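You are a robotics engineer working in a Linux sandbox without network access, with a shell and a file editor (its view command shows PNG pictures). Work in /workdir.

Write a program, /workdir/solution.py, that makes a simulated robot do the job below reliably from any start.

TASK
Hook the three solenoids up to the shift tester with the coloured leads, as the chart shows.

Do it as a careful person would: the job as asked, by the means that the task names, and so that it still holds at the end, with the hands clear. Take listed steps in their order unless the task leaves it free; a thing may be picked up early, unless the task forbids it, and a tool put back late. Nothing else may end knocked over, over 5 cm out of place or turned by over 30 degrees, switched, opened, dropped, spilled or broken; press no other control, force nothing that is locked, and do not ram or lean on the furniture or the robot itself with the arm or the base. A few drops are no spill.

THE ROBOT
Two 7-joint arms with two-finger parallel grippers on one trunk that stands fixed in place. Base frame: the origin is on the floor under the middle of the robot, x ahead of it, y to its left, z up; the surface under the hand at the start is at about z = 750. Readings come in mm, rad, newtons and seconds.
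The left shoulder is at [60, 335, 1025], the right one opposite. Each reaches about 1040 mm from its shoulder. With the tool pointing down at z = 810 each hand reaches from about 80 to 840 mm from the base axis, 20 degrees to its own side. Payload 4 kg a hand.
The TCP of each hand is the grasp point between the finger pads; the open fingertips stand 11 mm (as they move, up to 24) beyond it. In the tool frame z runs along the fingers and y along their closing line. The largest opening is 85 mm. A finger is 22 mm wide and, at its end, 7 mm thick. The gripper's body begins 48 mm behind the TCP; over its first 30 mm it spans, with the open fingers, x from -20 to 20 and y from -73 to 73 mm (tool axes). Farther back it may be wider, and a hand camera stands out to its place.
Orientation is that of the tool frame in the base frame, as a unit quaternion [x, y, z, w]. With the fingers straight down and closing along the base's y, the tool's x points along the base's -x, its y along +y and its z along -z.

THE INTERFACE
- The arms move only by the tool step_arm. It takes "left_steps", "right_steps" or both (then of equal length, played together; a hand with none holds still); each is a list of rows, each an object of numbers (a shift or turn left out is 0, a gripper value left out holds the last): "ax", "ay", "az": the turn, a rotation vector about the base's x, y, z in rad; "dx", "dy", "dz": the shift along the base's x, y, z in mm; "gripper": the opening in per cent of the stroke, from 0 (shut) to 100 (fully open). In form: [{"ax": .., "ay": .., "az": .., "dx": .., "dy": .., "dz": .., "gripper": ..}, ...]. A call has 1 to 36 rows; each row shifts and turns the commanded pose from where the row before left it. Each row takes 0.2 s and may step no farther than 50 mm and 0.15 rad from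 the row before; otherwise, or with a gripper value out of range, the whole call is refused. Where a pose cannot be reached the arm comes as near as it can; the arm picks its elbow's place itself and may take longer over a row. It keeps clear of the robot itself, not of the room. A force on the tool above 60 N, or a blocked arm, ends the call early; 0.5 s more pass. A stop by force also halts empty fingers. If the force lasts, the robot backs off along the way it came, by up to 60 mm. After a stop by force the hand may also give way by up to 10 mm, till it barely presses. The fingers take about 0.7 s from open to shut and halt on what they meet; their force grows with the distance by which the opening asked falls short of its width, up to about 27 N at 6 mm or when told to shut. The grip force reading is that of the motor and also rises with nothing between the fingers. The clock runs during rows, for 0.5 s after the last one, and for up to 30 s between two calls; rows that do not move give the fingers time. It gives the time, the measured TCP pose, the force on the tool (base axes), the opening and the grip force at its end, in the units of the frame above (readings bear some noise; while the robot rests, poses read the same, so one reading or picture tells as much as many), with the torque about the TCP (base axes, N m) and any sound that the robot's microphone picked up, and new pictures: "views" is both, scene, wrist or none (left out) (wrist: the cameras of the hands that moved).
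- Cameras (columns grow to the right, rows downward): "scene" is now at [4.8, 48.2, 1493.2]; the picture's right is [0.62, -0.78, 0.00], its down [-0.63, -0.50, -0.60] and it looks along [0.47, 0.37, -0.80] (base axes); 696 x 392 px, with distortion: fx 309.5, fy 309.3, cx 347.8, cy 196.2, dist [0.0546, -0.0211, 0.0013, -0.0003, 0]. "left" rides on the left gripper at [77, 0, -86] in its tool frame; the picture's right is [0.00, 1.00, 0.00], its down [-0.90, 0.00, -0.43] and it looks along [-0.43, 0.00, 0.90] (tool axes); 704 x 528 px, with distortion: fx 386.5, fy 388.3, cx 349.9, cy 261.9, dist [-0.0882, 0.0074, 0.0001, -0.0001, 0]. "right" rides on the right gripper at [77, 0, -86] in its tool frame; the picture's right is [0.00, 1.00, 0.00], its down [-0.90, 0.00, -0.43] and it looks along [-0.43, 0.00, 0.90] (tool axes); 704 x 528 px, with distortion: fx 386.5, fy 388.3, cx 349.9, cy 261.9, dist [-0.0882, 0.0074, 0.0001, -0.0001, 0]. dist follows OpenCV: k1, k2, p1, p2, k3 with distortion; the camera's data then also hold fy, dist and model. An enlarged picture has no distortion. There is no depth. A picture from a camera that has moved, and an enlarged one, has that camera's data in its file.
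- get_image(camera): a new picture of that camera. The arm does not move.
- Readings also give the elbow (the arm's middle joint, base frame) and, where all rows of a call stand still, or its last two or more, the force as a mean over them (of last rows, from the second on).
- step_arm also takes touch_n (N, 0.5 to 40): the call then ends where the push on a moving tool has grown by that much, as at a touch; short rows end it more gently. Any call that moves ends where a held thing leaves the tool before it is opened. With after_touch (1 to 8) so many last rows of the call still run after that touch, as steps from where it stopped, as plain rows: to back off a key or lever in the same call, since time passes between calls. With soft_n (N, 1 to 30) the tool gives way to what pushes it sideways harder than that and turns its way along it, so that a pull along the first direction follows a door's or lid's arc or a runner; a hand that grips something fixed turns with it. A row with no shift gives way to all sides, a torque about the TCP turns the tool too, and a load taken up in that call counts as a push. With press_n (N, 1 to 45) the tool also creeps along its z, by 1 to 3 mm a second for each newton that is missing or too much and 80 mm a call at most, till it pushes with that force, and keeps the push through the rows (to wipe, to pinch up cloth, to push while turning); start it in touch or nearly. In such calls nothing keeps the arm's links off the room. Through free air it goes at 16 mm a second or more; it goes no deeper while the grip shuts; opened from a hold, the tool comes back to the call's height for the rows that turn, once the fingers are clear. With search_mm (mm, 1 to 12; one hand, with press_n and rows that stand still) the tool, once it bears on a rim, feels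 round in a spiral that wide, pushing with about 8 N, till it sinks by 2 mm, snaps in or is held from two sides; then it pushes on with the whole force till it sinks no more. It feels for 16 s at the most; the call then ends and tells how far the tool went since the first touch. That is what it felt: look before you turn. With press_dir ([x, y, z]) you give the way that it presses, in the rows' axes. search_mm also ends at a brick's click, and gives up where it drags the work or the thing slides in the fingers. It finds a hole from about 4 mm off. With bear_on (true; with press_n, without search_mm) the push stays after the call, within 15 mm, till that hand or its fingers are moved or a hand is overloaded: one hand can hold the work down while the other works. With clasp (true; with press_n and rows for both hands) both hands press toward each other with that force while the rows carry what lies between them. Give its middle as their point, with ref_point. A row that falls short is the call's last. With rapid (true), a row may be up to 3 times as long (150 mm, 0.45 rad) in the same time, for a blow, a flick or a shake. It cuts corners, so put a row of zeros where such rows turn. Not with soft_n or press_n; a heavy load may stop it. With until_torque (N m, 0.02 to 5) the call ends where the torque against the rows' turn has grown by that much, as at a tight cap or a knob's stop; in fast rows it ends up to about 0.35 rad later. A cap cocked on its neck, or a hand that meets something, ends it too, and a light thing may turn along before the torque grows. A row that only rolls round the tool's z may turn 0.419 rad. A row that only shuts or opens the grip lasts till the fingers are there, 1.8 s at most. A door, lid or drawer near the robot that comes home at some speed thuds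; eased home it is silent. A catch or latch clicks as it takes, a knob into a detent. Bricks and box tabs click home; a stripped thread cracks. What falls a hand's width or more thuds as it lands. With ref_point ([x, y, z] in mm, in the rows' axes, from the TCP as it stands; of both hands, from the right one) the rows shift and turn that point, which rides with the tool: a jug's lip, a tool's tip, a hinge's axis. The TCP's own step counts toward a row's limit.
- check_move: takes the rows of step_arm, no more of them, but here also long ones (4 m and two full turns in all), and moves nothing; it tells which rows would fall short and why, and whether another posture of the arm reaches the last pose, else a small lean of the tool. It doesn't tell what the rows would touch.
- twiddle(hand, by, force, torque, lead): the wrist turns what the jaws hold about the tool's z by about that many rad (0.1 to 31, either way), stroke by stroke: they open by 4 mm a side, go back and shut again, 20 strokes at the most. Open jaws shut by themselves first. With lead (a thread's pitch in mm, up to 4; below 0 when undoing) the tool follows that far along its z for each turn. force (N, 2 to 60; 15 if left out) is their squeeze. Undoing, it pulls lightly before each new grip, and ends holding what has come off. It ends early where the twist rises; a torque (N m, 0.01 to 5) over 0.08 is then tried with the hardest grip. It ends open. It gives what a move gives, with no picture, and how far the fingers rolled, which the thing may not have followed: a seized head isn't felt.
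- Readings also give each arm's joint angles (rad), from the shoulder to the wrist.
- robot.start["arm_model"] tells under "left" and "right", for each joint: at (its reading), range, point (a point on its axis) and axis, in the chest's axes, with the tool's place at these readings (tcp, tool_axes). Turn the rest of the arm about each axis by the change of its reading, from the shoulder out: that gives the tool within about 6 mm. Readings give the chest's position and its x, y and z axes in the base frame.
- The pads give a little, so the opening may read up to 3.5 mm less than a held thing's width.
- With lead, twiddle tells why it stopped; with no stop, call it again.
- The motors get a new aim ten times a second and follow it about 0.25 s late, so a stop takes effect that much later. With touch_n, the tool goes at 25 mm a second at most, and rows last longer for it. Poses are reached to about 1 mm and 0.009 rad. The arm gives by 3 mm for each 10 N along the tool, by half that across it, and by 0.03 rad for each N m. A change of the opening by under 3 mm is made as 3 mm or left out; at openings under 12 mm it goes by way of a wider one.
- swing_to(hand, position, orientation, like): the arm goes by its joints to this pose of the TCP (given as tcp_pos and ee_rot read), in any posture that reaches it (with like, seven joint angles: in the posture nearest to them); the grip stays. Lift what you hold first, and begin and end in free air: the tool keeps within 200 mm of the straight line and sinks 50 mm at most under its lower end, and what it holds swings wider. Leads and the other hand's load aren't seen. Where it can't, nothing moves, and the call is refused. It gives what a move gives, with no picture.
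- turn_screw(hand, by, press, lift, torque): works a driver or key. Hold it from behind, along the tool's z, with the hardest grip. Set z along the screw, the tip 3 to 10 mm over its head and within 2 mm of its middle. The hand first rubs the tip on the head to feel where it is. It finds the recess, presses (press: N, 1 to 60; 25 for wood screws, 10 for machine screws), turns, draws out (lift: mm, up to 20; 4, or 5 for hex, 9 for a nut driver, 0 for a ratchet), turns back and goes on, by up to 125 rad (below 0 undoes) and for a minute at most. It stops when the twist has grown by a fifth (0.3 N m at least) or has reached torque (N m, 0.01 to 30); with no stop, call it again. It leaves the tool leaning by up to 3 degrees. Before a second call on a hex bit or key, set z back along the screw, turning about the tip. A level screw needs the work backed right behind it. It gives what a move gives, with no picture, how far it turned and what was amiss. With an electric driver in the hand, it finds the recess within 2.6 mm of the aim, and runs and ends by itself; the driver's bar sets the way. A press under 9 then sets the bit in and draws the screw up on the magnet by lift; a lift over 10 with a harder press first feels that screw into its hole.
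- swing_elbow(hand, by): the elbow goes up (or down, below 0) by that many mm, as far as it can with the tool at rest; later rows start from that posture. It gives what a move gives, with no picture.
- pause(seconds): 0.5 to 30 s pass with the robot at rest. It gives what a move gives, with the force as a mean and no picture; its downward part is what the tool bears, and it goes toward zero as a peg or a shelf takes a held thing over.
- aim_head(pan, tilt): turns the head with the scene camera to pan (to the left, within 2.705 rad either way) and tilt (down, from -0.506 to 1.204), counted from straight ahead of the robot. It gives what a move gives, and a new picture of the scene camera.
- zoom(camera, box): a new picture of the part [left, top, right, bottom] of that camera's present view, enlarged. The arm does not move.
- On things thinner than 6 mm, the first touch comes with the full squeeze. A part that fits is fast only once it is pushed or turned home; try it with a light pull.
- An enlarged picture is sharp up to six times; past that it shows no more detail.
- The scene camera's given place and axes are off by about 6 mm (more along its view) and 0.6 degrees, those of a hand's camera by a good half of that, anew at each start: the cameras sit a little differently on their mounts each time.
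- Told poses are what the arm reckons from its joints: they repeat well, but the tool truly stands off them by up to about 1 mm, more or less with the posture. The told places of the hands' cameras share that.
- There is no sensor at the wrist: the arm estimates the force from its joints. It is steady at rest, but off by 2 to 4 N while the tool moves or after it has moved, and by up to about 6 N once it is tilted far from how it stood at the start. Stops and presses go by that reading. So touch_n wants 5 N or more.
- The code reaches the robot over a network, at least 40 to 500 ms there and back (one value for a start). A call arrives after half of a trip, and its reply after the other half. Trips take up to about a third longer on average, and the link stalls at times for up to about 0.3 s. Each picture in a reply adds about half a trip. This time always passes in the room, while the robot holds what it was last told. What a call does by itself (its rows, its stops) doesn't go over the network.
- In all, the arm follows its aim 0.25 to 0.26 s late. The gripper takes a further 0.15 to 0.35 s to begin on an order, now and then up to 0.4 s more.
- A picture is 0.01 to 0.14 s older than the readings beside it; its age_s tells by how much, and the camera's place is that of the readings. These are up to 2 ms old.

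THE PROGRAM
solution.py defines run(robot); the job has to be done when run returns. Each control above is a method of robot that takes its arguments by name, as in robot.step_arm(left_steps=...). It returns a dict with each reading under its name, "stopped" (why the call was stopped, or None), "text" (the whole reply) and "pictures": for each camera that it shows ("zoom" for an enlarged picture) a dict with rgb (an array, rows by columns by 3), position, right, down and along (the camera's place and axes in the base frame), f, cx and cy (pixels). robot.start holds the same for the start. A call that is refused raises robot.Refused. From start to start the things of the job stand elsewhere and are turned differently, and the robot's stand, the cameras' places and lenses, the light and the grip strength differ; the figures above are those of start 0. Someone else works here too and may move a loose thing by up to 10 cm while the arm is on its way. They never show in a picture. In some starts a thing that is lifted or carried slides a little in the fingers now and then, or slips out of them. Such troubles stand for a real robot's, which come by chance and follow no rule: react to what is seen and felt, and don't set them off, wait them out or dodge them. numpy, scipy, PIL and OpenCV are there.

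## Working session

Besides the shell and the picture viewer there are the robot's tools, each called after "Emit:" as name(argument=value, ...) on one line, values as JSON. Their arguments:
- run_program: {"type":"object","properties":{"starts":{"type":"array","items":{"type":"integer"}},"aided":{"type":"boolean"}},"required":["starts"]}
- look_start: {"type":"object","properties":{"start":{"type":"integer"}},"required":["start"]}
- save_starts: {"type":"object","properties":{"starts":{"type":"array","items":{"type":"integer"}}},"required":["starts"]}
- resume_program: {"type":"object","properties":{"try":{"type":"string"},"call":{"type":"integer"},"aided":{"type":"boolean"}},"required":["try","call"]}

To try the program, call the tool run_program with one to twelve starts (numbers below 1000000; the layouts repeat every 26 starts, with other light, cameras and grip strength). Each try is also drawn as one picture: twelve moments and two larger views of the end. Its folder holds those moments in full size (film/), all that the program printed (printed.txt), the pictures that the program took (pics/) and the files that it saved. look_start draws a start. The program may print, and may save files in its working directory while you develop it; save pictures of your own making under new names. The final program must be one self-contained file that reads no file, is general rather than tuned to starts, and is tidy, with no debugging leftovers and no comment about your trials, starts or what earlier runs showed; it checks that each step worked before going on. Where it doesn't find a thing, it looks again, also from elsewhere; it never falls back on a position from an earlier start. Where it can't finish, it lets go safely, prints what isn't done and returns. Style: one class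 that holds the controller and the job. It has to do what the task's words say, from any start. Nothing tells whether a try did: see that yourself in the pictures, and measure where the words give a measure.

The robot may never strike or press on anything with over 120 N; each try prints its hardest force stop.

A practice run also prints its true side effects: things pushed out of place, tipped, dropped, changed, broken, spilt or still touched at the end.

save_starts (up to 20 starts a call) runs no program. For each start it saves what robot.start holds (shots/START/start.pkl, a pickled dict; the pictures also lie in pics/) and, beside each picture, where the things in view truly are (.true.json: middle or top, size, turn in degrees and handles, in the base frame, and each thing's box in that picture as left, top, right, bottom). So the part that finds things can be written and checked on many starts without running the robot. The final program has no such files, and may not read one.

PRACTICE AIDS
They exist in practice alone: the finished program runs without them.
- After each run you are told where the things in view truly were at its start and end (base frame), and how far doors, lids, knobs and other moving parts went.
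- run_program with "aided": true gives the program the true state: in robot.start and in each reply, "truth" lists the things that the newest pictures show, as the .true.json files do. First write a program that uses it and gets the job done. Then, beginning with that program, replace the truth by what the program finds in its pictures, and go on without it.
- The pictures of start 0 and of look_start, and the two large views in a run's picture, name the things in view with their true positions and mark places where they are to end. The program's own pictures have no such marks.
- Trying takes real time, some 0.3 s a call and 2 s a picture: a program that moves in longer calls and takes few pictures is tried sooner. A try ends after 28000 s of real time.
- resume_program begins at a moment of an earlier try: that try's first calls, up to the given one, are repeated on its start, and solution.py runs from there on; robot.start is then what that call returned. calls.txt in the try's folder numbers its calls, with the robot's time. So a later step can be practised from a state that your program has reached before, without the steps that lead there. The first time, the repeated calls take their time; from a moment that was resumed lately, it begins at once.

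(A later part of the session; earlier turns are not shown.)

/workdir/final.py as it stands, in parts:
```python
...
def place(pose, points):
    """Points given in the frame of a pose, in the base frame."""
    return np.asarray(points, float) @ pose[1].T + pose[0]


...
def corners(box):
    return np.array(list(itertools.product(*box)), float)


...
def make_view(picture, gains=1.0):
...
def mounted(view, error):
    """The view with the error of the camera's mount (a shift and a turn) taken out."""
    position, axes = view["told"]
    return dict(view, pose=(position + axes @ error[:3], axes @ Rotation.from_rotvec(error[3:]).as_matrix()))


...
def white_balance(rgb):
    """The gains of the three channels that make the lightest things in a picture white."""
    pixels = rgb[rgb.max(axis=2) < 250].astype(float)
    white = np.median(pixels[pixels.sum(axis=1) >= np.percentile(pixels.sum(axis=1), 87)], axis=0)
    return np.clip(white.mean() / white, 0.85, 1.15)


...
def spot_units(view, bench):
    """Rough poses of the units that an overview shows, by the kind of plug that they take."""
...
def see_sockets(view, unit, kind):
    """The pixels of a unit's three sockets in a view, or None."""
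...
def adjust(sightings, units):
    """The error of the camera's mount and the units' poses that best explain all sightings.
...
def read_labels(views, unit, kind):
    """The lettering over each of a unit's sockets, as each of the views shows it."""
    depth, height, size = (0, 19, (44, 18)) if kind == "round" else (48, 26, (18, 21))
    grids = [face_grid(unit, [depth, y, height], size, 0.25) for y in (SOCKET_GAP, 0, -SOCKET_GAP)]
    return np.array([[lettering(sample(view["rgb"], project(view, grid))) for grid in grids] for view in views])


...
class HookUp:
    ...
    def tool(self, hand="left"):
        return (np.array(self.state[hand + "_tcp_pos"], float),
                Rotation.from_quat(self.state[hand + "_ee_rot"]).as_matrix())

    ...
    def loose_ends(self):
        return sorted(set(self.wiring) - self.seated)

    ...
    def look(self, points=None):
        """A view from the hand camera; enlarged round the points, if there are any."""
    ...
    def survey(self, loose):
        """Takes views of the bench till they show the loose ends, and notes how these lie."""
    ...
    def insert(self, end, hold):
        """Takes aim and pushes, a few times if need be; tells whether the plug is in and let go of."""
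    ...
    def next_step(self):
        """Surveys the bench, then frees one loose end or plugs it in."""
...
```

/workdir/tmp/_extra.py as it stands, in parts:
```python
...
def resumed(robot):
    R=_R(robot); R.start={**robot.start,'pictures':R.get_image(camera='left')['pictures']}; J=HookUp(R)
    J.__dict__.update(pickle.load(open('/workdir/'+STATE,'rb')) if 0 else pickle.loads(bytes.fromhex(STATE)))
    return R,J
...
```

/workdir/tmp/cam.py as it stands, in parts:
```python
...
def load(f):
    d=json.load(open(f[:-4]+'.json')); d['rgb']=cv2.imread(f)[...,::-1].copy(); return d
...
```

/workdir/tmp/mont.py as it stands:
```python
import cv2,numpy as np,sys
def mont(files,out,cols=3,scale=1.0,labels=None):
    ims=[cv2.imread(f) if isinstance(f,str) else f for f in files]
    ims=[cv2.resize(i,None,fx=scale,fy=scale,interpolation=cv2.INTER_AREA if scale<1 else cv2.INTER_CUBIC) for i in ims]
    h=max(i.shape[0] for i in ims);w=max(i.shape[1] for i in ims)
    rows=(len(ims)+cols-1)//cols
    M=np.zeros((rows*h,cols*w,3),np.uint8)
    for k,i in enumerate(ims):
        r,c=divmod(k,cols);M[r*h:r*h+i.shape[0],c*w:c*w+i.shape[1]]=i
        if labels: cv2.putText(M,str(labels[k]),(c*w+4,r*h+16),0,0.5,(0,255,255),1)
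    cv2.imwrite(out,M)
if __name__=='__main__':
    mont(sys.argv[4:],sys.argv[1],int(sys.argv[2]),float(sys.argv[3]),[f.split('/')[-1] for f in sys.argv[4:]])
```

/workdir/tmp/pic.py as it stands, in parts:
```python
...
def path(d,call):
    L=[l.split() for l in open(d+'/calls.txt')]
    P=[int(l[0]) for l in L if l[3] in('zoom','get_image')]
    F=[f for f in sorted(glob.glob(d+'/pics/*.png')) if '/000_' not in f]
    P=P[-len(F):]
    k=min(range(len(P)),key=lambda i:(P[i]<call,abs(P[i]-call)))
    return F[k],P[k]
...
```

```bash
cd /workdir && cat src/c_leads.py; ls runs/030_start110 runs/030_start104; cat build.sh; cat tmp/dev.py; cat tmp/mkres.sh; cat tmp/x2.py
```

```text
# ---------------------------------------------------------------- the plugs

def thick_parts(mask, step):
    """The parts of a mask that are too thick for a cable."""
    filled = cv2.morphologyEx(mask.astype(np.uint8), cv2.MORPH_CLOSE, disc(1.5 / step))
    return cv2.distanceTransform(filled, cv2.DIST_L2, 5) * step > 4.0


def grazing_planes(camera, grid, mask, margin):
    """The unit normals of planes through the camera that graze a patch of a grid from all sides."""
    middle = grid[len(grid) // 2, len(grid) // 2]
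    step = np.linalg.norm(grid[0, 1] - grid[0, 0])
    angles = np.arange(48) * np.pi / 24
    across, down = (grid[0, 1] - grid[0, 0]) / step, (grid[1, 0] - grid[0, 0]) / step
    ways = np.outer(np.cos(angles), across) + np.outer(np.sin(angles), down)
    reach = ((grid[mask & ~ndimage.binary_erosion(mask)] - middle) @ ways.T).max(axis=0) + margin * step
    normals = ways - np.outer(reach, middle - camera) / np.sum((middle - camera) ** 2)
    return normals / np.linalg.norm(normals, axis=1, keepdims=True)


def outlines(view, colour, near):
    """The planes that graze the plug's body near a point, and those that graze the notch in its outline.

    Seen from behind, that notch is the black strain relief.
    """
    camera, axes = view["pose"]
    step = np.linalg.norm(near - camera) / 1300
    across = unit_vector(np.cross(axes[:, 1], near - camera))
    grid = plane_grid(near, across, unit_vector(np.cross(near - camera, across)), (70, 70), step)
    rgb = sample(view["rgb"], project(view, grid))
    mask = colour_mask(rgb, colour)
    cores = blobs(thick_parts(mask, step))
    if not cores:
        return None, None
    away = np.ones(mask.shape, np.uint8)
    away[min(cores, key=lambda core: np.linalg.norm(grid[core].mean(axis=0) - near))] = 0
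    strong, weak = (cv2.GaussianBlur(rgb[..., k].astype(np.float32), (0, 0), 0.7) for k in COLOURS[colour])
    hue = strong - weak
    crisp = hue > np.maximum(0.5 * cv2.dilate(hue, disc(7)), 0.3 * np.median(hue[away == 0]))
    body = opened(mask & crisp, 0.6 / step) & (cv2.distanceTransform(away, cv2.DIST_L2, 5) * step < 15)
    parts = [part for part in blobs(body) if not away[part].all()]
    if not parts:
        return None, None
    body = np.zeros_like(body)
    body[tuple(np.concatenate(parts, axis=1))] = True
    hull = cv2.fillConvexPoly(np.zeros_like(away), cv2.convexHull(np.argwhere(body)[:, ::-1].astype(np.int32)), 1)
    notch = opened((hull > 0) & ~body, 1.5 / step)
    gaps = blobs(notch, 8 / step ** 2)
    if gaps:
        notch[:] = False
        notch[min(gaps, key=lambda gap: gap[0].mean())] = True
    return grazing_planes(camera, grid, body, 0.7), grazing_planes(camera, grid, notch, -0.2) if gaps else None


def fit_plug(camera, body, relief, kind, near, choices, spread):
    """The pose in which a plug best grazes the given planes, and its misfit.

    Its axes are one of the choices. The spread tells how far it may lie from the near point
    along x, y and z, and how much too thick it may show.
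    """
    half, edge = np.array(PLUGS[kind]["size"]) / 2, PLUGS[kind]["edge"]
    ring = relief @ choices
    reach = np.hstack([np.abs(body @ choices) @ (half - edge) + edge,
                       RELIEF_RADIUS * np.linalg.norm(ring[..., 1:], axis=2) - half[0] * ring[..., 0]])
    normals = np.vstack([body, relief])
    first = (reach + normals @ (near - camera)) / GRAZE
    slopes = np.column_stack([normals, np.ones(len(normals))]) * spread / GRAZE
    weights = np.ones_like(first)
    for _ in range(12):
        weighted = weights[:, None] * slopes.T
        values = -np.linalg.solve(weighted @ slopes + np.eye(4), weighted @ first[..., None])[..., 0]
        gaps = first + values @ slopes.T
        weights = 1 / np.hypot(1, gaps)
    best = np.argmin(2 * np.hypot(1, gaps).sum(axis=1) + np.sum(values ** 2, axis=1))
    return (near + (values[best] * spread)[:3], choices[best]), GRAZE * float(np.abs(gaps[best]).mean())


def cable_share(view, colour, plug):
    """How much of the strip behind a plug shows its cable."""
    strip = plane_grid(place(plug, [-34, 0, 0]) - 3 * UP, plug[1][:, 0], np.cross(UP, plug[1][:, 0]), (18, 16), 0.5)
    return colour_mask(sample(view["rgb"], project(view, strip)), colour).mean()


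def see_plug(view, colour, kinds, near, bench, roll_step=np.pi / 2):
    """The kind, pose and misfit of the plug that lies on the bench near a point, or None."""
    body, _ = outlines(view, colour, near)
    if body is None:
        return None
    camera, fits = view["pose"][0], []
    for kind, roll in itertools.product(kinds, np.arange(-np.pi / 2, 1.5, roll_step)):
        if kind == "flat" or abs(roll) < 0.8:
            middle = np.r_[near[:2], bench + extent(turn("x", roll), kind, UP) / 2]
            choices = turn("z", np.arange(0, np.pi, 0.02)) @ turn("x", roll)
            plug, misfit = fit_plug(camera, body, body[:0], kind, middle, choices, [30, 30, 0.01, 0.1])
            fits.append((kind, plug, misfit + min(abs(roll), 0.6) * 100 / view["f"][0]))
    kind, plug, misfit = min(fits, key=lambda fit: fit[2])
    plug = max(plug, (plug[0], plug[1] @ turn("z", np.pi)), key=lambda pose: cable_share(view, colour, pose))
    return (kind, plug, misfit) if misfit < 1.0 and cable_share(view, colour, plug) > 0.04 else None


def see_held(view, colour, kind, guess):
    """The pose of the plug between the fingers, or None. Its sides are left out: they mirror in the pads."""
    body, relief = outlines(view, colour, guess[0])
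    if relief is None:
        return None
    along, across, up = guess[1].T
    body, relief = body[np.abs(body @ across) < 0.3], relief[relief @ (along + up) > 0.4]
    pitches, rolls = turn("y", np.linspace(-0.3, 0.3, 121)), turn("x", np.linspace(-0.24, 0.24, 17))
    choices = (guess[1] @ pitches[:, None] @ rolls).reshape(-1, 3, 3)
    plug, misfit = fit_plug(view["pose"][0], body, relief, kind, guess[0], choices, [8, 8, 8, 0.001])
    return plug if misfit < (0.3 if np.linalg.norm(plug[0] - guess[0]) < 4 else 0.12) else None


def is_home(view, colour, kind, socket):
    """Whether a plug of that colour shows with its body up against the socket."""
    home = (place(socket, [-PLUGS[kind]["size"][0] / 2, 0, 0]), socket[1])
    body, _ = outlines(view, colour, home[0])
    if body is None:
        return False
    choices = home[1] @ turn("z", np.arange(-0.1, 0.1, 0.01))
    plug, misfit = fit_plug(view["pose"][0], body, body[:0], kind, home[0], choices, [10, 2, 0.1, 0.05])
    return misfit < 0.8 and np.abs(local(home, plug[0])).max() < 2.5


def extent(axes, kind, way):
    """How far the body of a plug with these axes extends along a direction."""
    edges = 2 * PLUGS[kind]["edge"]
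    return np.abs(way @ axes) @ np.subtract(PLUGS[kind]["size"], edges) + edges


def roll_of(plug):
    return np.arctan2(plug[1][2, 1], plug[1][2, 2])


def is_on_edge(plug, kind):
    """Whether a twisted cable holds a connector too steeply for the fingers to right it."""
    return kind == "flat" and abs(roll_of(plug)) > 0.5


def on_bench(plug, bench):
    """The level pose on the bench under a plug."""
    return np.r_[plug[0][:2], bench], turn("z", heading(plug[1][:, 0]))


def plug_solids(plug, kind):
    """The boxes that a loose plug fills: its body with the nose, and its strain relief."""
    level = on_bench(plug, plug[0][2])
    x, y, z = (extent(plug[1], kind, way) / 2 for way in level[1].T)
    relief = (-RELIEF_RADIUS, RELIEF_RADIUS)
    return [(level, ((-x, x + PLUGS[kind]["nose"] / 2), (-y, y), (-z, z))),
            (level, ((-x - RELIEF_LENGTH, -x), relief, relief))]


def gripped(plug):
    """A plug's pose once the fingers have shut on it: they follow its roll only part of the way."""
    return plug[0], turn("z", heading(plug[1][:, 0])) @ turn("x", np.clip(roll_of(plug), -0.45, 0.45))


def plug_grip(plug, height):
    """The tool's pose with the fingers on both sides of a plug, well back from its face."""
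    return chain(gripped(plug), ([-9.5, 0, height], tool_axes(0)))


def edge_grip(plug, bench):
    """The tool's pose round a connector that its twisted cable holds on edge: one fingertip is on the bench."""
    pose = gripped(plug)
    height = FINGER + (bench - plug[0][2] + 21.5 * abs(np.sin(roll_of(pose)))) / np.cos(roll_of(pose))
    return chain(pose, ([-3.0, 0, height], tool_axes(0, 0)))


def relief_grip(middle, yaw, roll):
    """The tool's pose with the fingertips round a strain relief, rolled about it."""
    return chain((middle, turn("z", yaw) @ turn("x", roll)), ([0, 0, FINGER - 4], tool_axes(0, 0)))


# ---------------------------------------------------------------- room for the hand

def mark_leads(view, solids):
    """The view with masks of where the leads show and of where nothing hides the bench."""
    height, width = view["rgb"].shape[:2]
    x, y = (np.arange(width) - view["c"][0]) / view["f"][0], (np.arange(height)[:, None] - view["c"][1]) / view["f"][1]
    clear = ((y < 0.11) | ((np.abs(x) < 0.27) & (y < 0.5))).astype(np.uint8)
    for pose, box in solids:
        pixels = project(view, place(pose, corners(np.add(box, [-3, 3]))))
        cv2.fillConvexPoly(clear, cv2.convexHull(np.round(pixels).astype(np.int32)), 0)
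    leads = {colour: colour_mask(view["rgb"], colour).astype(np.uint8) & clear for colour in COLOURS}
    return {**view, "clear": clear, "leads": leads, "any lead": cv2.dilate(sum(leads.values()), disc(3)).clip(0, 1)}


def plug_spots(view, colour, area):
    """The points of a grid over the bench at which a lead is about as thick as a plug."""
    mask = sample(view["leads"][colour], project(view, area))
    return [area[core].mean(axis=0) for core in blobs(thick_parts(mask, 1.0), 25, 900)]


def filled(views, colour, points):
    """Which points show as that lead in most of the views that see them, and as some lead in all of them."""
    seen = shown = hidden = 0
    for view in views:
        pixels = project(view, points).reshape(-1, points.shape[-2], 2)
        clear = sample(view["clear"], pixels)
        seen = seen + clear
        shown = shown + (sample(view["leads"][colour], pixels) & clear)
        hidden = hidden + (sample(view["any lead"], pixels) & clear)
    return ((hidden == seen) & (shown >= np.maximum(seen / 2, min(len(views), 2)))).reshape(points.shape[:-1])


def clutter(views, own, spot, width, heights):
    """How much of other leads is where the fingers go down round a thing at a spot.

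    What would come between the fingers counts for more than what they would push aside.
    """
    probes = np.array([(x, y, z) for z in heights for x in np.arange(-15 - 0.25 * z, 11, 2.5)
                       for y in np.arange(-width / 2 - 14, width / 2 + 14.1, 2.0)])
    weights = np.where(np.abs(probes[:, 1]) < width / 2 + 5, 1.0, 0.2)
    return sum(weights @ filled(views, colour, place(spot, probes)) for colour in COLOURS if colour != own)


@functools.cache
def hand_hull(gap):
    """Points on the outside of the hand and wrist, in the tool frame."""
    levels = np.arange(FINGER, -130, -6)
    breadth = np.interp(-levels, (-24, -16, 6, 26, 50, 70), (*np.add(gap / 2, (8, 16, 18, 32)), 62, 68))
    depth = np.interp(-levels, (14, 26, 78, 90), (11, 20, 20, 40))
    rim = [(a, b) for a, b in itertools.product(np.linspace(-1, 1, 5), np.linspace(-1, 1, 9)) if 1 in (abs(a), abs(b))]
    gripper = [(a * x, b * y, z) for z, y, x in zip(levels, breadth, depth) for a, b in rim]
    camera = itertools.product((55, 77, 100), (-28, 0, 28), (-112, -90, -66))
    wrist = [(50 * np.cos(a), 50 * np.sin(a), z) for z in range(-160, -340, -30) for a in np.arange(8) * np.pi / 4]
    return np.array([*gripper, *camera, *wrist])


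def clearance(solids, tool, gap):
    """How far the hand stays from the solids at this pose and on its way down to it."""
    points = place(tool, hand_hull(gap))
    least = np.inf
    for pose, box in solids:
        inner, box = local(pose, points), np.array(box)
        beyond = np.maximum(inner - box[:, 1], (box[:, 0] - inner) * [1, 1, 0] - [0, 0, 1e3])
        least = min(least, (np.linalg.norm(np.maximum(beyond, 0), axis=1) + np.minimum(beyond.max(axis=1), 0)).min())
    return least


def cable_spots(lying, area, near):
    """Poses on the bench along the middle of a cable, the nearest to a point first."""
    points = area[lying]
    tree, spots = cKDTree(points), []
    for point in points[np.argsort(np.linalg.norm(points - near, axis=1))[::12]]:
        if np.linalg.norm(point - near) < 40 or any(np.linalg.norm(point - spot[0]) < 10 for spot in spots):
            continue
        piece = points[tree.query_ball_point(point, 14)]
        if len(piece) > 40:
            spreads, ways = np.linalg.eigh(np.cov(piece[:, :2].T))
            if spreads[0] < 8 and spreads[1] > 45:
                spots.append((piece.mean(axis=0) - CABLE / 2 * UP, turn("z", heading(ways[:, 1]))))
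    return spots
runs/030_start104:
calls.txt
film
film.png
pics
printed.txt
solution.py

runs/030_start110:
calls.txt
film
film.png
pics
printed.txt
solution.py
#!/bin/bash
cd /workdir; cat src/a_head.py src/b_chart.py src/c_leads.py src/d_job.py > final.py
if [ "$1" = final ]; then cp final.py solution.py; else cat final.py tmp/dev.py $1 > solution.py; fi
python3 -m py_compile solution.py

# ---- development logging
import pickle, time as _t
np.set_printoptions(precision=2,suppress=True,linewidth=200)
_LOG=open('log.txt','w')
def _L(*a): print(*a,file=_LOG,flush=True)
def _f(x):
    if isinstance(x,tuple) and len(x)==2 and isinstance(x[1],np.ndarray) and x[1].shape==(3,3):
        return f"<{np.round(x[0],1).tolist()} ypr{np.round(Rotation.from_matrix(x[1]).as_euler('ZYX'),3).tolist()}>"
    if isinstance(x,dict): return 'view' if 'rgb' in x else '{'+', '.join(f'{k}:{_f(v)}' for k,v in x.items())+'}'
    if isinstance(x,(list,tuple)): return '('+', '.join(_f(v) for v in x)+')'
    if isinstance(x,(float,np.floating)): return f'{x:.2f}'
    return str(x)
_depth=[0]; _calls=[0]
class _R:
    def __init__(s,r): s._r=r; s.start=r.start; s.Refused=r.Refused; s.n=0
    def __getattr__(s,k):
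        fn=getattr(s._r,k)
        def w(**kw):
            o=fn(**kw); _calls[0]+=1
            if k in('step_arm','swing_to','pause'):
                h=[l for l in o['text'].split('\n') if l.startswith('heard') or 'fell short' in l or 'short' in l]
                _L('  '*_depth[0]+f"#{_calls[0]} {o['time']:.0f}s p{o['left_tcp_pos']} F{o['left_force']} w{o['left_gripper_width']}/{o['left_finger_force']}",(o['stopped'] or '')[:110],*h, *([np.array(o['left_joint angles'])] if k=='swing_to' or np.abs(o['left_joint angles']).max()>2.95 else []))
            else: _L('  '*_depth[0]+f'#{_calls[0]} {k}', *[f"\n      T {t['name']} {t['centre']} {t.get('yaw')} {t.get('tilt')}" for t in o.get('truth',[]) if k=='zoom' and ('plug' in t['name'] or 'connector' in t['name'])])
            return o
        return w
def _wrap(name,fn,method):
    def w(*a,**k):
        args=a[1:] if method else a
        if method: _L('  '*_depth[0]+f'> {name}',' '.join(_f(x) for x in args if not isinstance(x,list)),_f(a[0].plugs.get(args[0])) if name in('shift_aside','nudge','roll_over','plug_in','try_end') else '')
        _depth[0]+=1; r=fn(*a,**k); _depth[0]-=1
        if name=='plug_in': _L('  '*_depth[0]+'< plug_in',args[0] in a[0].seated); return r
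        _L('  '*_depth[0]+f'< {name}',_f(r) if name!='survey' else 'view '*len(a[0].views)+_f(a[0].plugs), f'{_f(a[0].plugs[args[0]])} crowd {a[0].crowding(args[0],a[0].plugs[args[0]]):.0f}' if name in('look_closely','try_end') else ''); return r
    return w
for _n in 'find_units find_wiring survey look_closely take press_flat lay_down shift_aside open_place hidden_end take_aim push_home plug_in check_seated roll_over nudge try_end'.split():
    if hasattr(HookUp,_n): setattr(HookUp,_n,_wrap(_n,getattr(HookUp,_n),True))
for _n in 'adjust read_chart see_held is_home'.split(): globals()[_n]=_wrap(_n,globals()[_n],False)
_fp=fit_plug
def fit_plug(camera,body,relief,kind,near,choices,spread):
    r=_fp(camera,body,relief,kind,near,choices,spread)
    if spread[0]<20: _L('  '*_depth[0]+'fit',_f(chain(inverse((near,choices[len(choices)//2])),r[0])),round(r[1],3))
    return r
_ms=match_socket
def match_socket(view,unit,kind,size):
    r=_ms(view,unit,kind,size)
    if size[0]<100: s,p=peak(*r); _L('  '*_depth[0]+'socket',round(float(s),2),p-unit[0])
    return r
_ns=HookUp.next_step
def _next(self):
    pickle.dump({k:v for k,v in self.__dict__.items() if k in('gains','mount','bench','units','labels','wiring','seated','failures','shifts')},open(f'state_{_calls[0]:03d}.pkl','wb'))
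    _L(f'=== step at call {_calls[0]} seated {sorted(self.seated)} cpu {_t.process_time():.0f}'); return _ns(self)
HookUp.next_step=_next
_run=run
def run(robot): _run(_R(robot))
#!/bin/bash
# mkres.sh RUN CALL body.py
cd /workdir; python3 -c "print('\nSTATE=%r'%open('runs/$1/state_%03d.pkl'%$2,'rb').read().hex())" > tmp/_state.py
cat tmp/_state.py tmp/res.py $3 > tmp/_extra.py; ./build.sh tmp/_extra.py
def run(robot):
    R,J=resumed(robot)
    for _ in range(3):
        if J.loose_ends(): J.next_step()
    J.check_seated(); print(J.loose_ends())
```

```bash
cd /workdir && sed -n '300,410p' runs/030_start110/calls.txt | cut -c1-220; cat tmp/res.py
```

```text
300 457.6 s step_arm
301 457.6 s zoom
302 459.0 s check_move
303 459.1 s check_move
304 459.2 s check_move
305 464.4 s step_arm
306 465.6 s step_arm
307 468.4 s step_arm
308 470.1 s step_arm
309 471.7 s step_arm
310 474.0 s step_arm
311 476.7 s step_arm
312 479.1 s step_arm
313 480.5 s step_arm
314 482.0 s step_arm
315 487.4 s step_arm
316 487.4 s get_image
317 489.8 s step_arm
318 489.9 s get_image
319 493.2 s step_arm
320 493.2 s get_image
321 496.1 s step_arm
322 496.2 s zoom
323 498.4 s step_arm
324 499.5 s step_arm
325 502.5 s step_arm
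326 504.2 s step_arm
327 505.6 s step_arm
328 508.6 s step_arm
329 512.3 s step_arm
330 514.0 s step_arm
331 515.4 s step_arm
332 515.5 s zoom
333 515.9 s zoom
334 517.5 s step_arm
335 518.5 s step_arm
336 519.5 s step_arm
337 520.2 s step_arm
338 521.0 s step_arm
339 521.7 s step_arm
340 522.5 s step_arm
341 523.2 s step_arm
342 524.0 s step_arm
343 524.8 s step_arm
344 525.5 s step_arm
345 526.3 s step_arm
346 527.0 s step_arm
347 527.8 s step_arm
348 528.5 s step_arm
349 529.3 s step_arm
350 530.1 s step_arm
351 530.8 s step_arm
352 531.6 s step_arm
353 533.8 s step_arm
354 535.3 s step_arm
355 536.3 s step_arm
356 537.6 s step_arm
357 537.7 s zoom
358 540.2 s step_arm
359 540.3 s zoom
360 541.5 s step_arm


def resumed(robot):
    R=_R(robot); R.start={**robot.start,'pictures':R.get_image(camera='left')['pictures']}; J=HookUp(R)
    J.__dict__.update(pickle.load(open('/workdir/'+STATE,'rb')) if 0 else pickle.loads(bytes.fromhex(STATE)))
    return R,J
```

```bash
cd /workdir && ls runs/030_start104/pics | grep png | tr '\n' ' '; wc -l runs/030_start104/calls.txt; cat runs/030_start104/printed.txt | tail -5; cat tmp/pic.py
```

```text
000_left.png 000_right.png 000_scene.png 005_left.png 006_left.png 008_zoom.png 011_zoom.png 013_zoom.png 016_zoom.png 018_zoom.png 021_zoom.png 023_zoom.png 026_zoom.png 028_zoom.png 031_left.png 033_left.png 036_left.png 053_left.png 056_left.png 058_left.png 061_zoom.png 074_zoom.png 075_zoom.png 098_left.png 100_left.png 103_left.png 105_zoom.png 119_zoom.png 120_zoom.png 143_left.png 145_left.png 147_left.png 150_zoom.png 162_zoom.png 163_zoom.png 185_left.png 187_left.png 189_left.png 192_zoom.png 204_zoom.png 205_zoom.png 226_left.png 228_left.png 231_left.png 233_zoom.png 249_left.png 251_left.png 253_left.png 256_left.png 258_left.png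 260_left.png 262_left.png 265_zoom.png 273_left.png 276_left.png 278_left.png 280_left.png 282_left.png 284_left.png 286_left.png 303_left.png 305_left.png 307_left.png 309_zoom.png 324_left.png 326_left.png 328_left.png 331_left.png 333_left.png 335_zoom.png 350_left.png 352_left.png 354_left.png 356_zoom.png 371_left.png 373_left.png 375_left.png 377_zoom.png 392_left.png 394_left.png 396_left.png 398_zoom.png 413_left.png 415_left.png 417_left.png 419_zoom.png 430_zoom.png 431_zoom.png 444_zoom.png 445_zoom.png 467_left.png 469_left.png 471_left.png 473_zoom.png 482_left.png 484_left.png 486_left.png 488_zoom.png 503_left.png 505_left.png 507_left.png 509_zoom.png 523_left.png 525_left.png 528_left.png 541_left.png 543_left.png 545_left.png 547_zoom.png 562_left.png 564_left.png 566_left.png 568_zoom.png 583_left.png 585_left.png 587_left.png 589_zoom.png 597_left.png 599_left.png 601_left.png 603_zoom.png 621_left.png 623_left.png 625_left.png 627_zoom.png 642_left.png 644_left.png 646_left.png 648_zoom.png 660_left.png 662_left.png 664_left.png 666_zoom.png 681_left.png 683_left.png 685_left.png 687_zoom.png 701_left.png 703_left.png 706_left.png 708_zoom.png 716_left.png 718_left.png 720_left.png 722_zoom.png 738_left.png 740_left.png 742_left.png 744_zoom.png 758_left.png 760_left.png 762_left.png 764_zoom.png 718 runs/030_start104/calls.txt
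Not done: not plugged in: the red lead's flat plug
# pic.py cols scale run:call ...   (picture taken by that call)
import sys,cv2,glob,re
sys.path.insert(0,'/workdir/tmp')
from mont import mont
def path(d,call):
    L=[l.split() for l in open(d+'/calls.txt')]
    P=[int(l[0]) for l in L if l[3] in('zoom','get_image')]
    F=[f for f in sorted(glob.glob(d+'/pics/*.png')) if '/000_' not in f]
    P=P[-len(F):]
    k=min(range(len(P)),key=lambda i:(P[i]<call,abs(P[i]-call)))
    return F[k],P[k]
if __name__=='__main__':
    fs=[path('runs/'+a.split(':')[0],int(a.split(':')[1])) for a in sys.argv[3:]]
    print(fs)
    mont([cv2.imread(f)[::-1,::-1].copy() for f,_ in fs],'/workdir/tmp/v.png',int(sys.argv[1]),float(sys.argv[2]),[f.split('/')[1][4:]+f' #{c}' for f,c in fs])
```

```bash
cd /workdir && python3 - <<'E'
import sys,cv2
sys.path.insert(0,'tmp')
from mont import mont
d='runs/030_start104/pics/'
n=['031_left','231_left','233_zoom','265_zoom','309_zoom','335_zoom','356_zoom','377_zoom','398_zoom','413_left','419_zoom','467_left']
mont([cv2.imread(d+x+'.png')[::-1,::-1].copy() for x in n],'tmp/v.png',4,0.6,n)
n=['473_zoom','488_zoom','509_zoom','525_left','547_zoom','568_zoom','589_zoom','603_zoom','627_zoom','648_zoom','687_zoom','758_left']
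mont([cv2.imread(d+x+'.png')[::-1,::-1].copy() for x in n],'tmp/v2.png',4,0.6,n)
E
```

```text
(no output)
```

View /workdir/tmp/v.png

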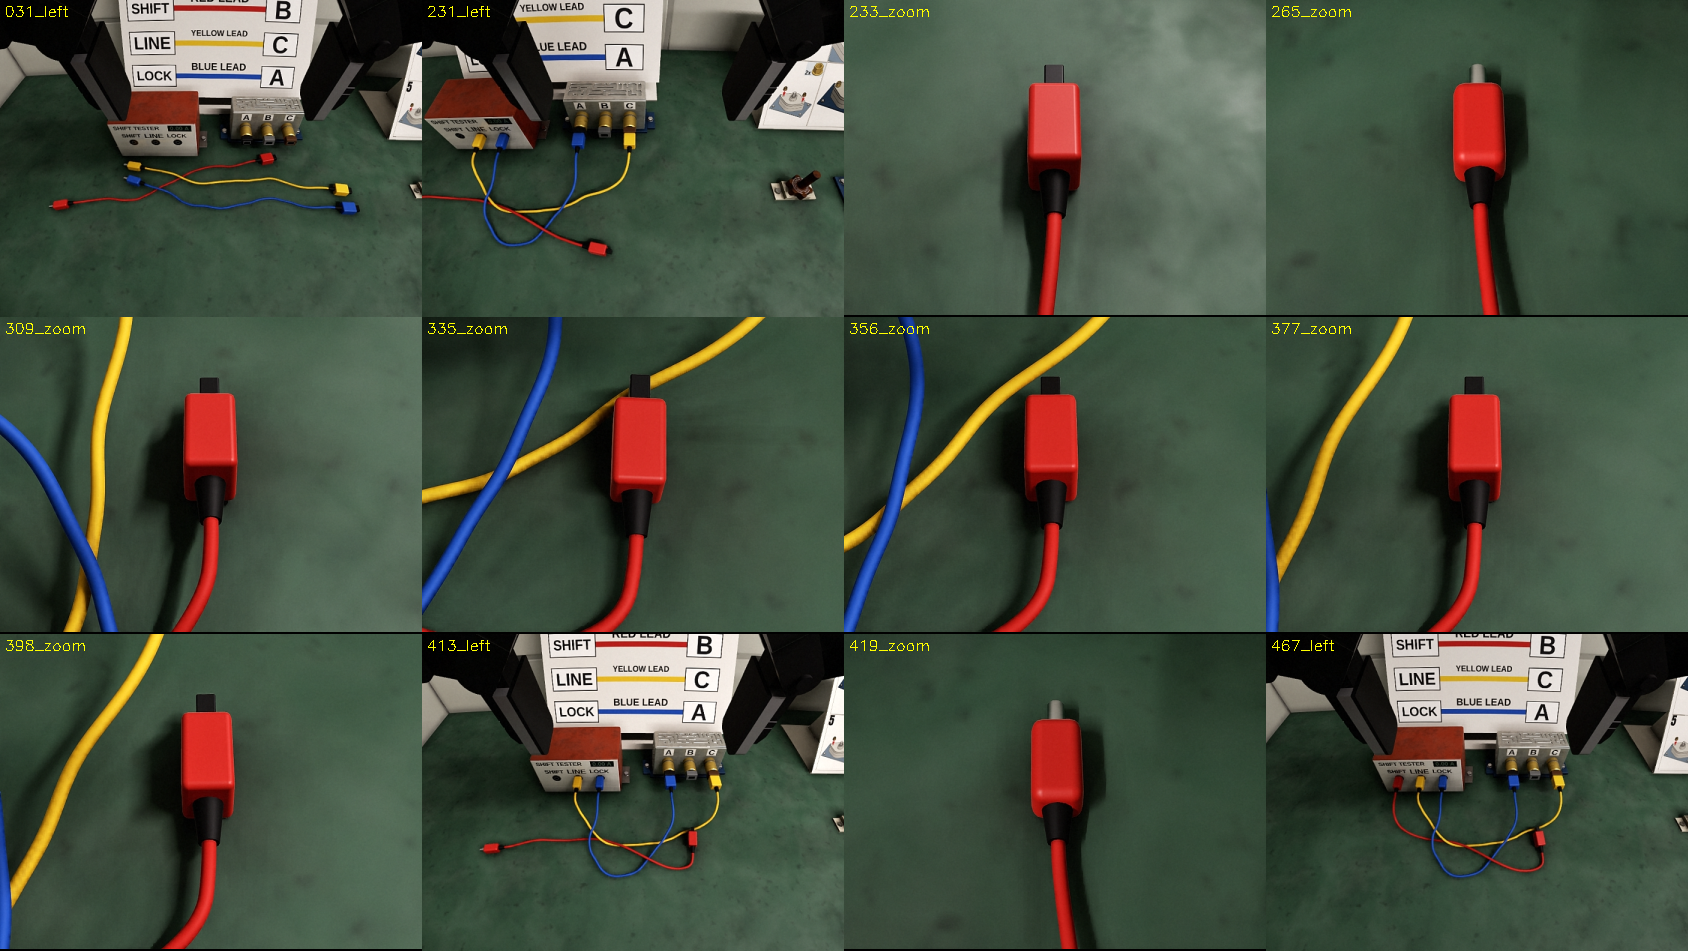

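View /workdir/tmp/v2.png

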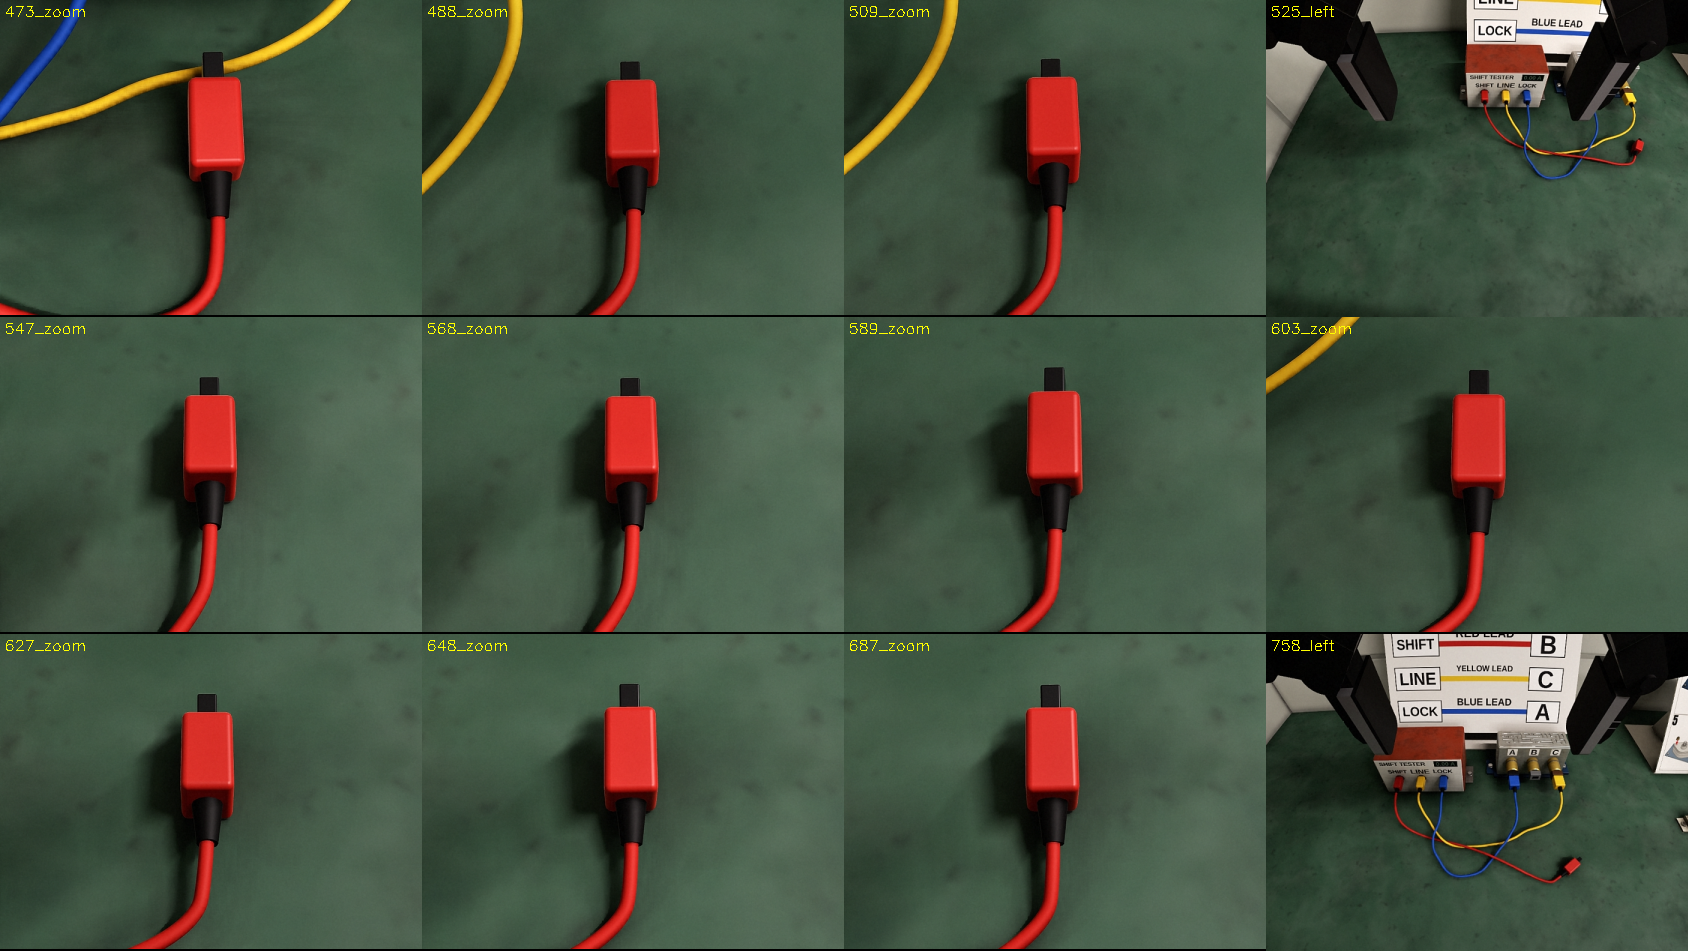

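```bash
cd /workdir && cat > tmp/state.py <<'E'
# state.py RUN seated... : rebuild the program's knowledge from a run's pictures -> runs/RUN/state_000.pkl
import sys,json,glob,pickle,cv2,numpy as np
sys.path.insert(0,'/workdir')
import final as F
from collections import Counter
d='runs/'+sys.argv[1]
def pic(f):
    j=json.load(open(f[:-4]+'.json')); j['rgb']=cv2.imread(f)[...,::-1]; return j
P=[pic(f) for f in sorted(glob.glob(d+'/pics/*.png')) if '/000_' not in f][:14]
gains=F.white_balance(P[0]['rgb'])
rough=F.spot_units(F.make_view(P[1],gains),750.)
k=2; S={}
for kind,unit in rough.items():
    S[kind]=[]
    for _ in range(4):
        v=F.make_view(P[k],gains); k+=1
        px=F.see_sockets(v,unit,kind)
        if px is not None: S[kind].append((kind,v,px))
mount,units,mis=F.adjust(sum(S.values(),[]),rough)
labels={kind:F.read_labels([F.mounted(v,mount) for _,v,_ in S[kind]],u,kind) for kind,u in units.items()}
wiring={('red','round'):0,('yellow','round'):1,('blue','round'):2,('blue','flat'):0,('red','flat'):1,('yellow','flat'):2}
seated={tuple(s.split('-')) for s in sys.argv[2:]}
print(mis,units,seated)
pickle.dump(dict(gains=gains,mount=mount,bench=np.mean([u[0][2] for u in units.values()])-48,units=units,labels=labels,wiring=wiring,seated=seated,failures=Counter(),shifts=Counter()),open(d+'/state_000.pkl','wb'))
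E
cat runs/030_start104/pics/008_zoom.json; python3 tmp/state.py 030_start104 blue-flat blue-round yellow-flat yellow-round; python3 tmp/state.py 030_start110 blue-flat blue-round yellow-flat yellow-round red-flat; python3 tmp/pic.py 1 1 030_start104:215; sed -n '205,240p' runs/030_start104/calls.txt
```

```text
{"position": [477.8, 545.0, 912.7], "right": [0.0031, 1.0, 0.0031], "down": [0.4171, -0.0041, 0.9088], "along": [0.9088, -0.0016, -0.4171], "f": 955.0, "cx": 352.9, "cy": 306.5, "age_s": 0.047}0.3390292385305619 {'round': (array([658.77739872, 544.49873223, 796.54886545]), array([[ 0.99999787, -0.00206561,  0.        ],
       [ 0.00206561,  0.99999787,  0.        ],
       [ 0.        ,  0.        ,  1.        ]])), 'flat': (array([658.13901027, 314.68731532, 796.60675074]), array([[ 9.99999936e-01, -3.57556152e-04,  0.00000000e+00],
       [ 3.57556152e-04,  9.99999936e-01,  0.00000000e+00],
       [ 0.00000000e+00,  0.00000000e+00,  1.00000000e+00]]))} {('yellow', 'round'), ('yellow', 'flat'), ('blue', 'flat'), ('blue', 'round')}
0.30966397648512933 {'round': (array([659.19879004, 444.91858756, 797.07951679]), array([[ 0.9999989 , -0.00148255,  0.        ],
       [ 0.00148255,  0.9999989 ,  0.        ],
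       [ 0.        ,  0.        ,  1.        ]])), 'flat': (array([658.70783931, 215.07016275, 797.17049782]), array([[ 9.99999982e-01,  1.88827578e-04,  0.00000000e+00],
       [-1.88827578e-04,  9.99999982e-01,  0.00000000e+00],
       [ 0.00000000e+00,  0.00000000e+00,  1.00000000e+00]]))} {('blue', 'flat'), ('yellow', 'round'), ('yellow', 'flat'), ('red', 'flat'), ('blue', 'round')}
[('runs/030_start104/pics/249_left.png', 215)]
205 311.4 s step_arm
206 313.2 s step_arm
207 314.6 s step_arm
208 320.8 s step_arm
209 322.6 s step_arm
210 324.9 s step_arm
211 326.3 s step_arm
212 328.9 s step_arm
213 330.5 s swing_to
214 331.9 s step_arm
215 332.0 s get_image
216 334.3 s step_arm
217 334.4 s get_image
218 337.7 s step_arm
219 337.7 s get_image
220 341.4 s step_arm
221 341.5 s get_image
222 345.4 s step_arm
223 345.4 s get_image
224 349.0 s step_arm
225 349.1 s get_image
226 353.5 s step_arm
227 353.5 s get_image
228 357.8 s step_arm
229 357.9 s zoom
230 361.3 s step_arm
231 362.4 s step_arm
232 365.3 s step_arm
233 367.1 s step_arm
234 370.3 s step_arm
235 371.7 s step_arm
236 375.6 s step_arm
237 375.7 s get_image
238 378.0 s step_arm
239 378.1 s get_image
240 381.4 s step_arm
```

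```bash
cd /workdir && sed -n '185,204p' runs/030_start104/calls.txt | tr '\n' ';'; cat > tmp/x3.py <<'E'
def run(robot):
    R,J=resumed(robot)
    go,sg=J.go,J.set_gap
    def snap():
        J.look(place(J.tool(),corners([(-70,70),(-60,60),(24,24)])))
    ro=J.roll_over
    def roll(end):
        def g(*p,**k):
            if len(p)==3:
                snap()
                for q in p: r=go(q,**k); snap()
                return r
            return go(*p,**k)
        def s(x):
            r=sg(x)
            if x: snap()
            return r
        J.go,J.set_gap=g,s
        ro(end)
        J.go,J.set_gap=go,sg
    J.roll_over=roll
    for _ in range(4):
        if J.loose_ends(): J.next_step()
    J.survey(J.loose_ends())
E
tmp/mkres.sh 030_start104 0 tmp/x3.py
```

```text
185 284.9 s step_arm;186 285.7 s step_arm;187 286.5 s step_arm;188 287.2 s step_arm;189 288.0 s step_arm;190 289.3 s step_arm;191 290.9 s step_arm;192 292.1 s step_arm;193 294.6 s step_arm;194 294.7 s get_image;195 297.1 s step_arm;196 297.2 s get_image;197 300.5 s step_arm;198 300.5 s get_image;199 304.9 s step_arm;200 305.0 s zoom;201 305.5 s check_move;202 305.6 s check_move;203 307.4 s step_arm;204 308.6 s step_arm;
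```

Emit:
resume_program(try="runs/030_start104", call=192, aided=true)

```text
start 104: the program ran to its end; ended at 460 s after 97 calls; force stops 0; side effects: none; picture: runs/031_start104/film.png
truly, at the start (base frame, mm): red test lead middle [593.0, 517.0, 753.0]; red round-pin plug middle [538.0, 719.0, 757.0], turned 12.0 degrees; red flat connector middle [649.0, 316.0, 757.0], turned -168.0 degrees; yellow test lead middle [598.0, 385.0, 754.0]; yellow round-pin plug middle [629.0, 593.0, 757.0], turned -10.0 degrees; yellow flat connector middle [574.0, 176.0, 757.0], turned 173.0 degrees; blue test lead middle [552.0, 383.0, 753.0]; blue round-pin plug middle [594.0, 586.0, 758.0], turned -18.0 degrees; blue flat connector middle [534.0, 174.0, 757.0], turned 176.0 degrees; scored rotor middle [570.0, -30.0, 787.0], turned -90.0 degrees; flange nut middle [550.0, -160.0, 801.0], turned -90.0 degrees; pump cover middle [550.0, -210.0, 799.0], turned -90.0 degrees; new rotor middle [550.0, -210.0, 796.0], turned -90.0 degrees
truly, at the end (base frame, mm): red test lead middle [546.0, 528.0, 762.0]; red round-pin plug middle [539.0, 726.0, 757.0], turned -171.0 degrees; red flat connector middle [514.0, 333.0, 762.0], turned 28.0 degrees; yellow test lead middle [562.0, 410.0, 775.0]; yellow round-pin plug middle [646.0, 545.0, 798.0], turned -90.0 degrees; yellow flat connector middle [645.0, 270.0, 798.0], turned -90.0 degrees; blue test lead middle [540.0, 442.0, 774.0]; blue round-pin plug middle [646.0, 500.0, 798.0], turned -90.0 degrees; blue flat connector middle [645.0, 360.0, 798.0], turned -90.0 degrees; pump cover middle [550.0, -210.0, 799.0], turned -90.0 degrees; scrap tray middle [570.0, -410.0, 766.0], turned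 -90.0 degrees; new rotor middle [550.0, -210.0, 796.0], turned -90.0 degrees; scored rotor middle [570.0, -30.0, 787.0], turned -90.0 degrees; flange nut middle [550.0, -160.0, 801.0], turned -90.0 degrees
```

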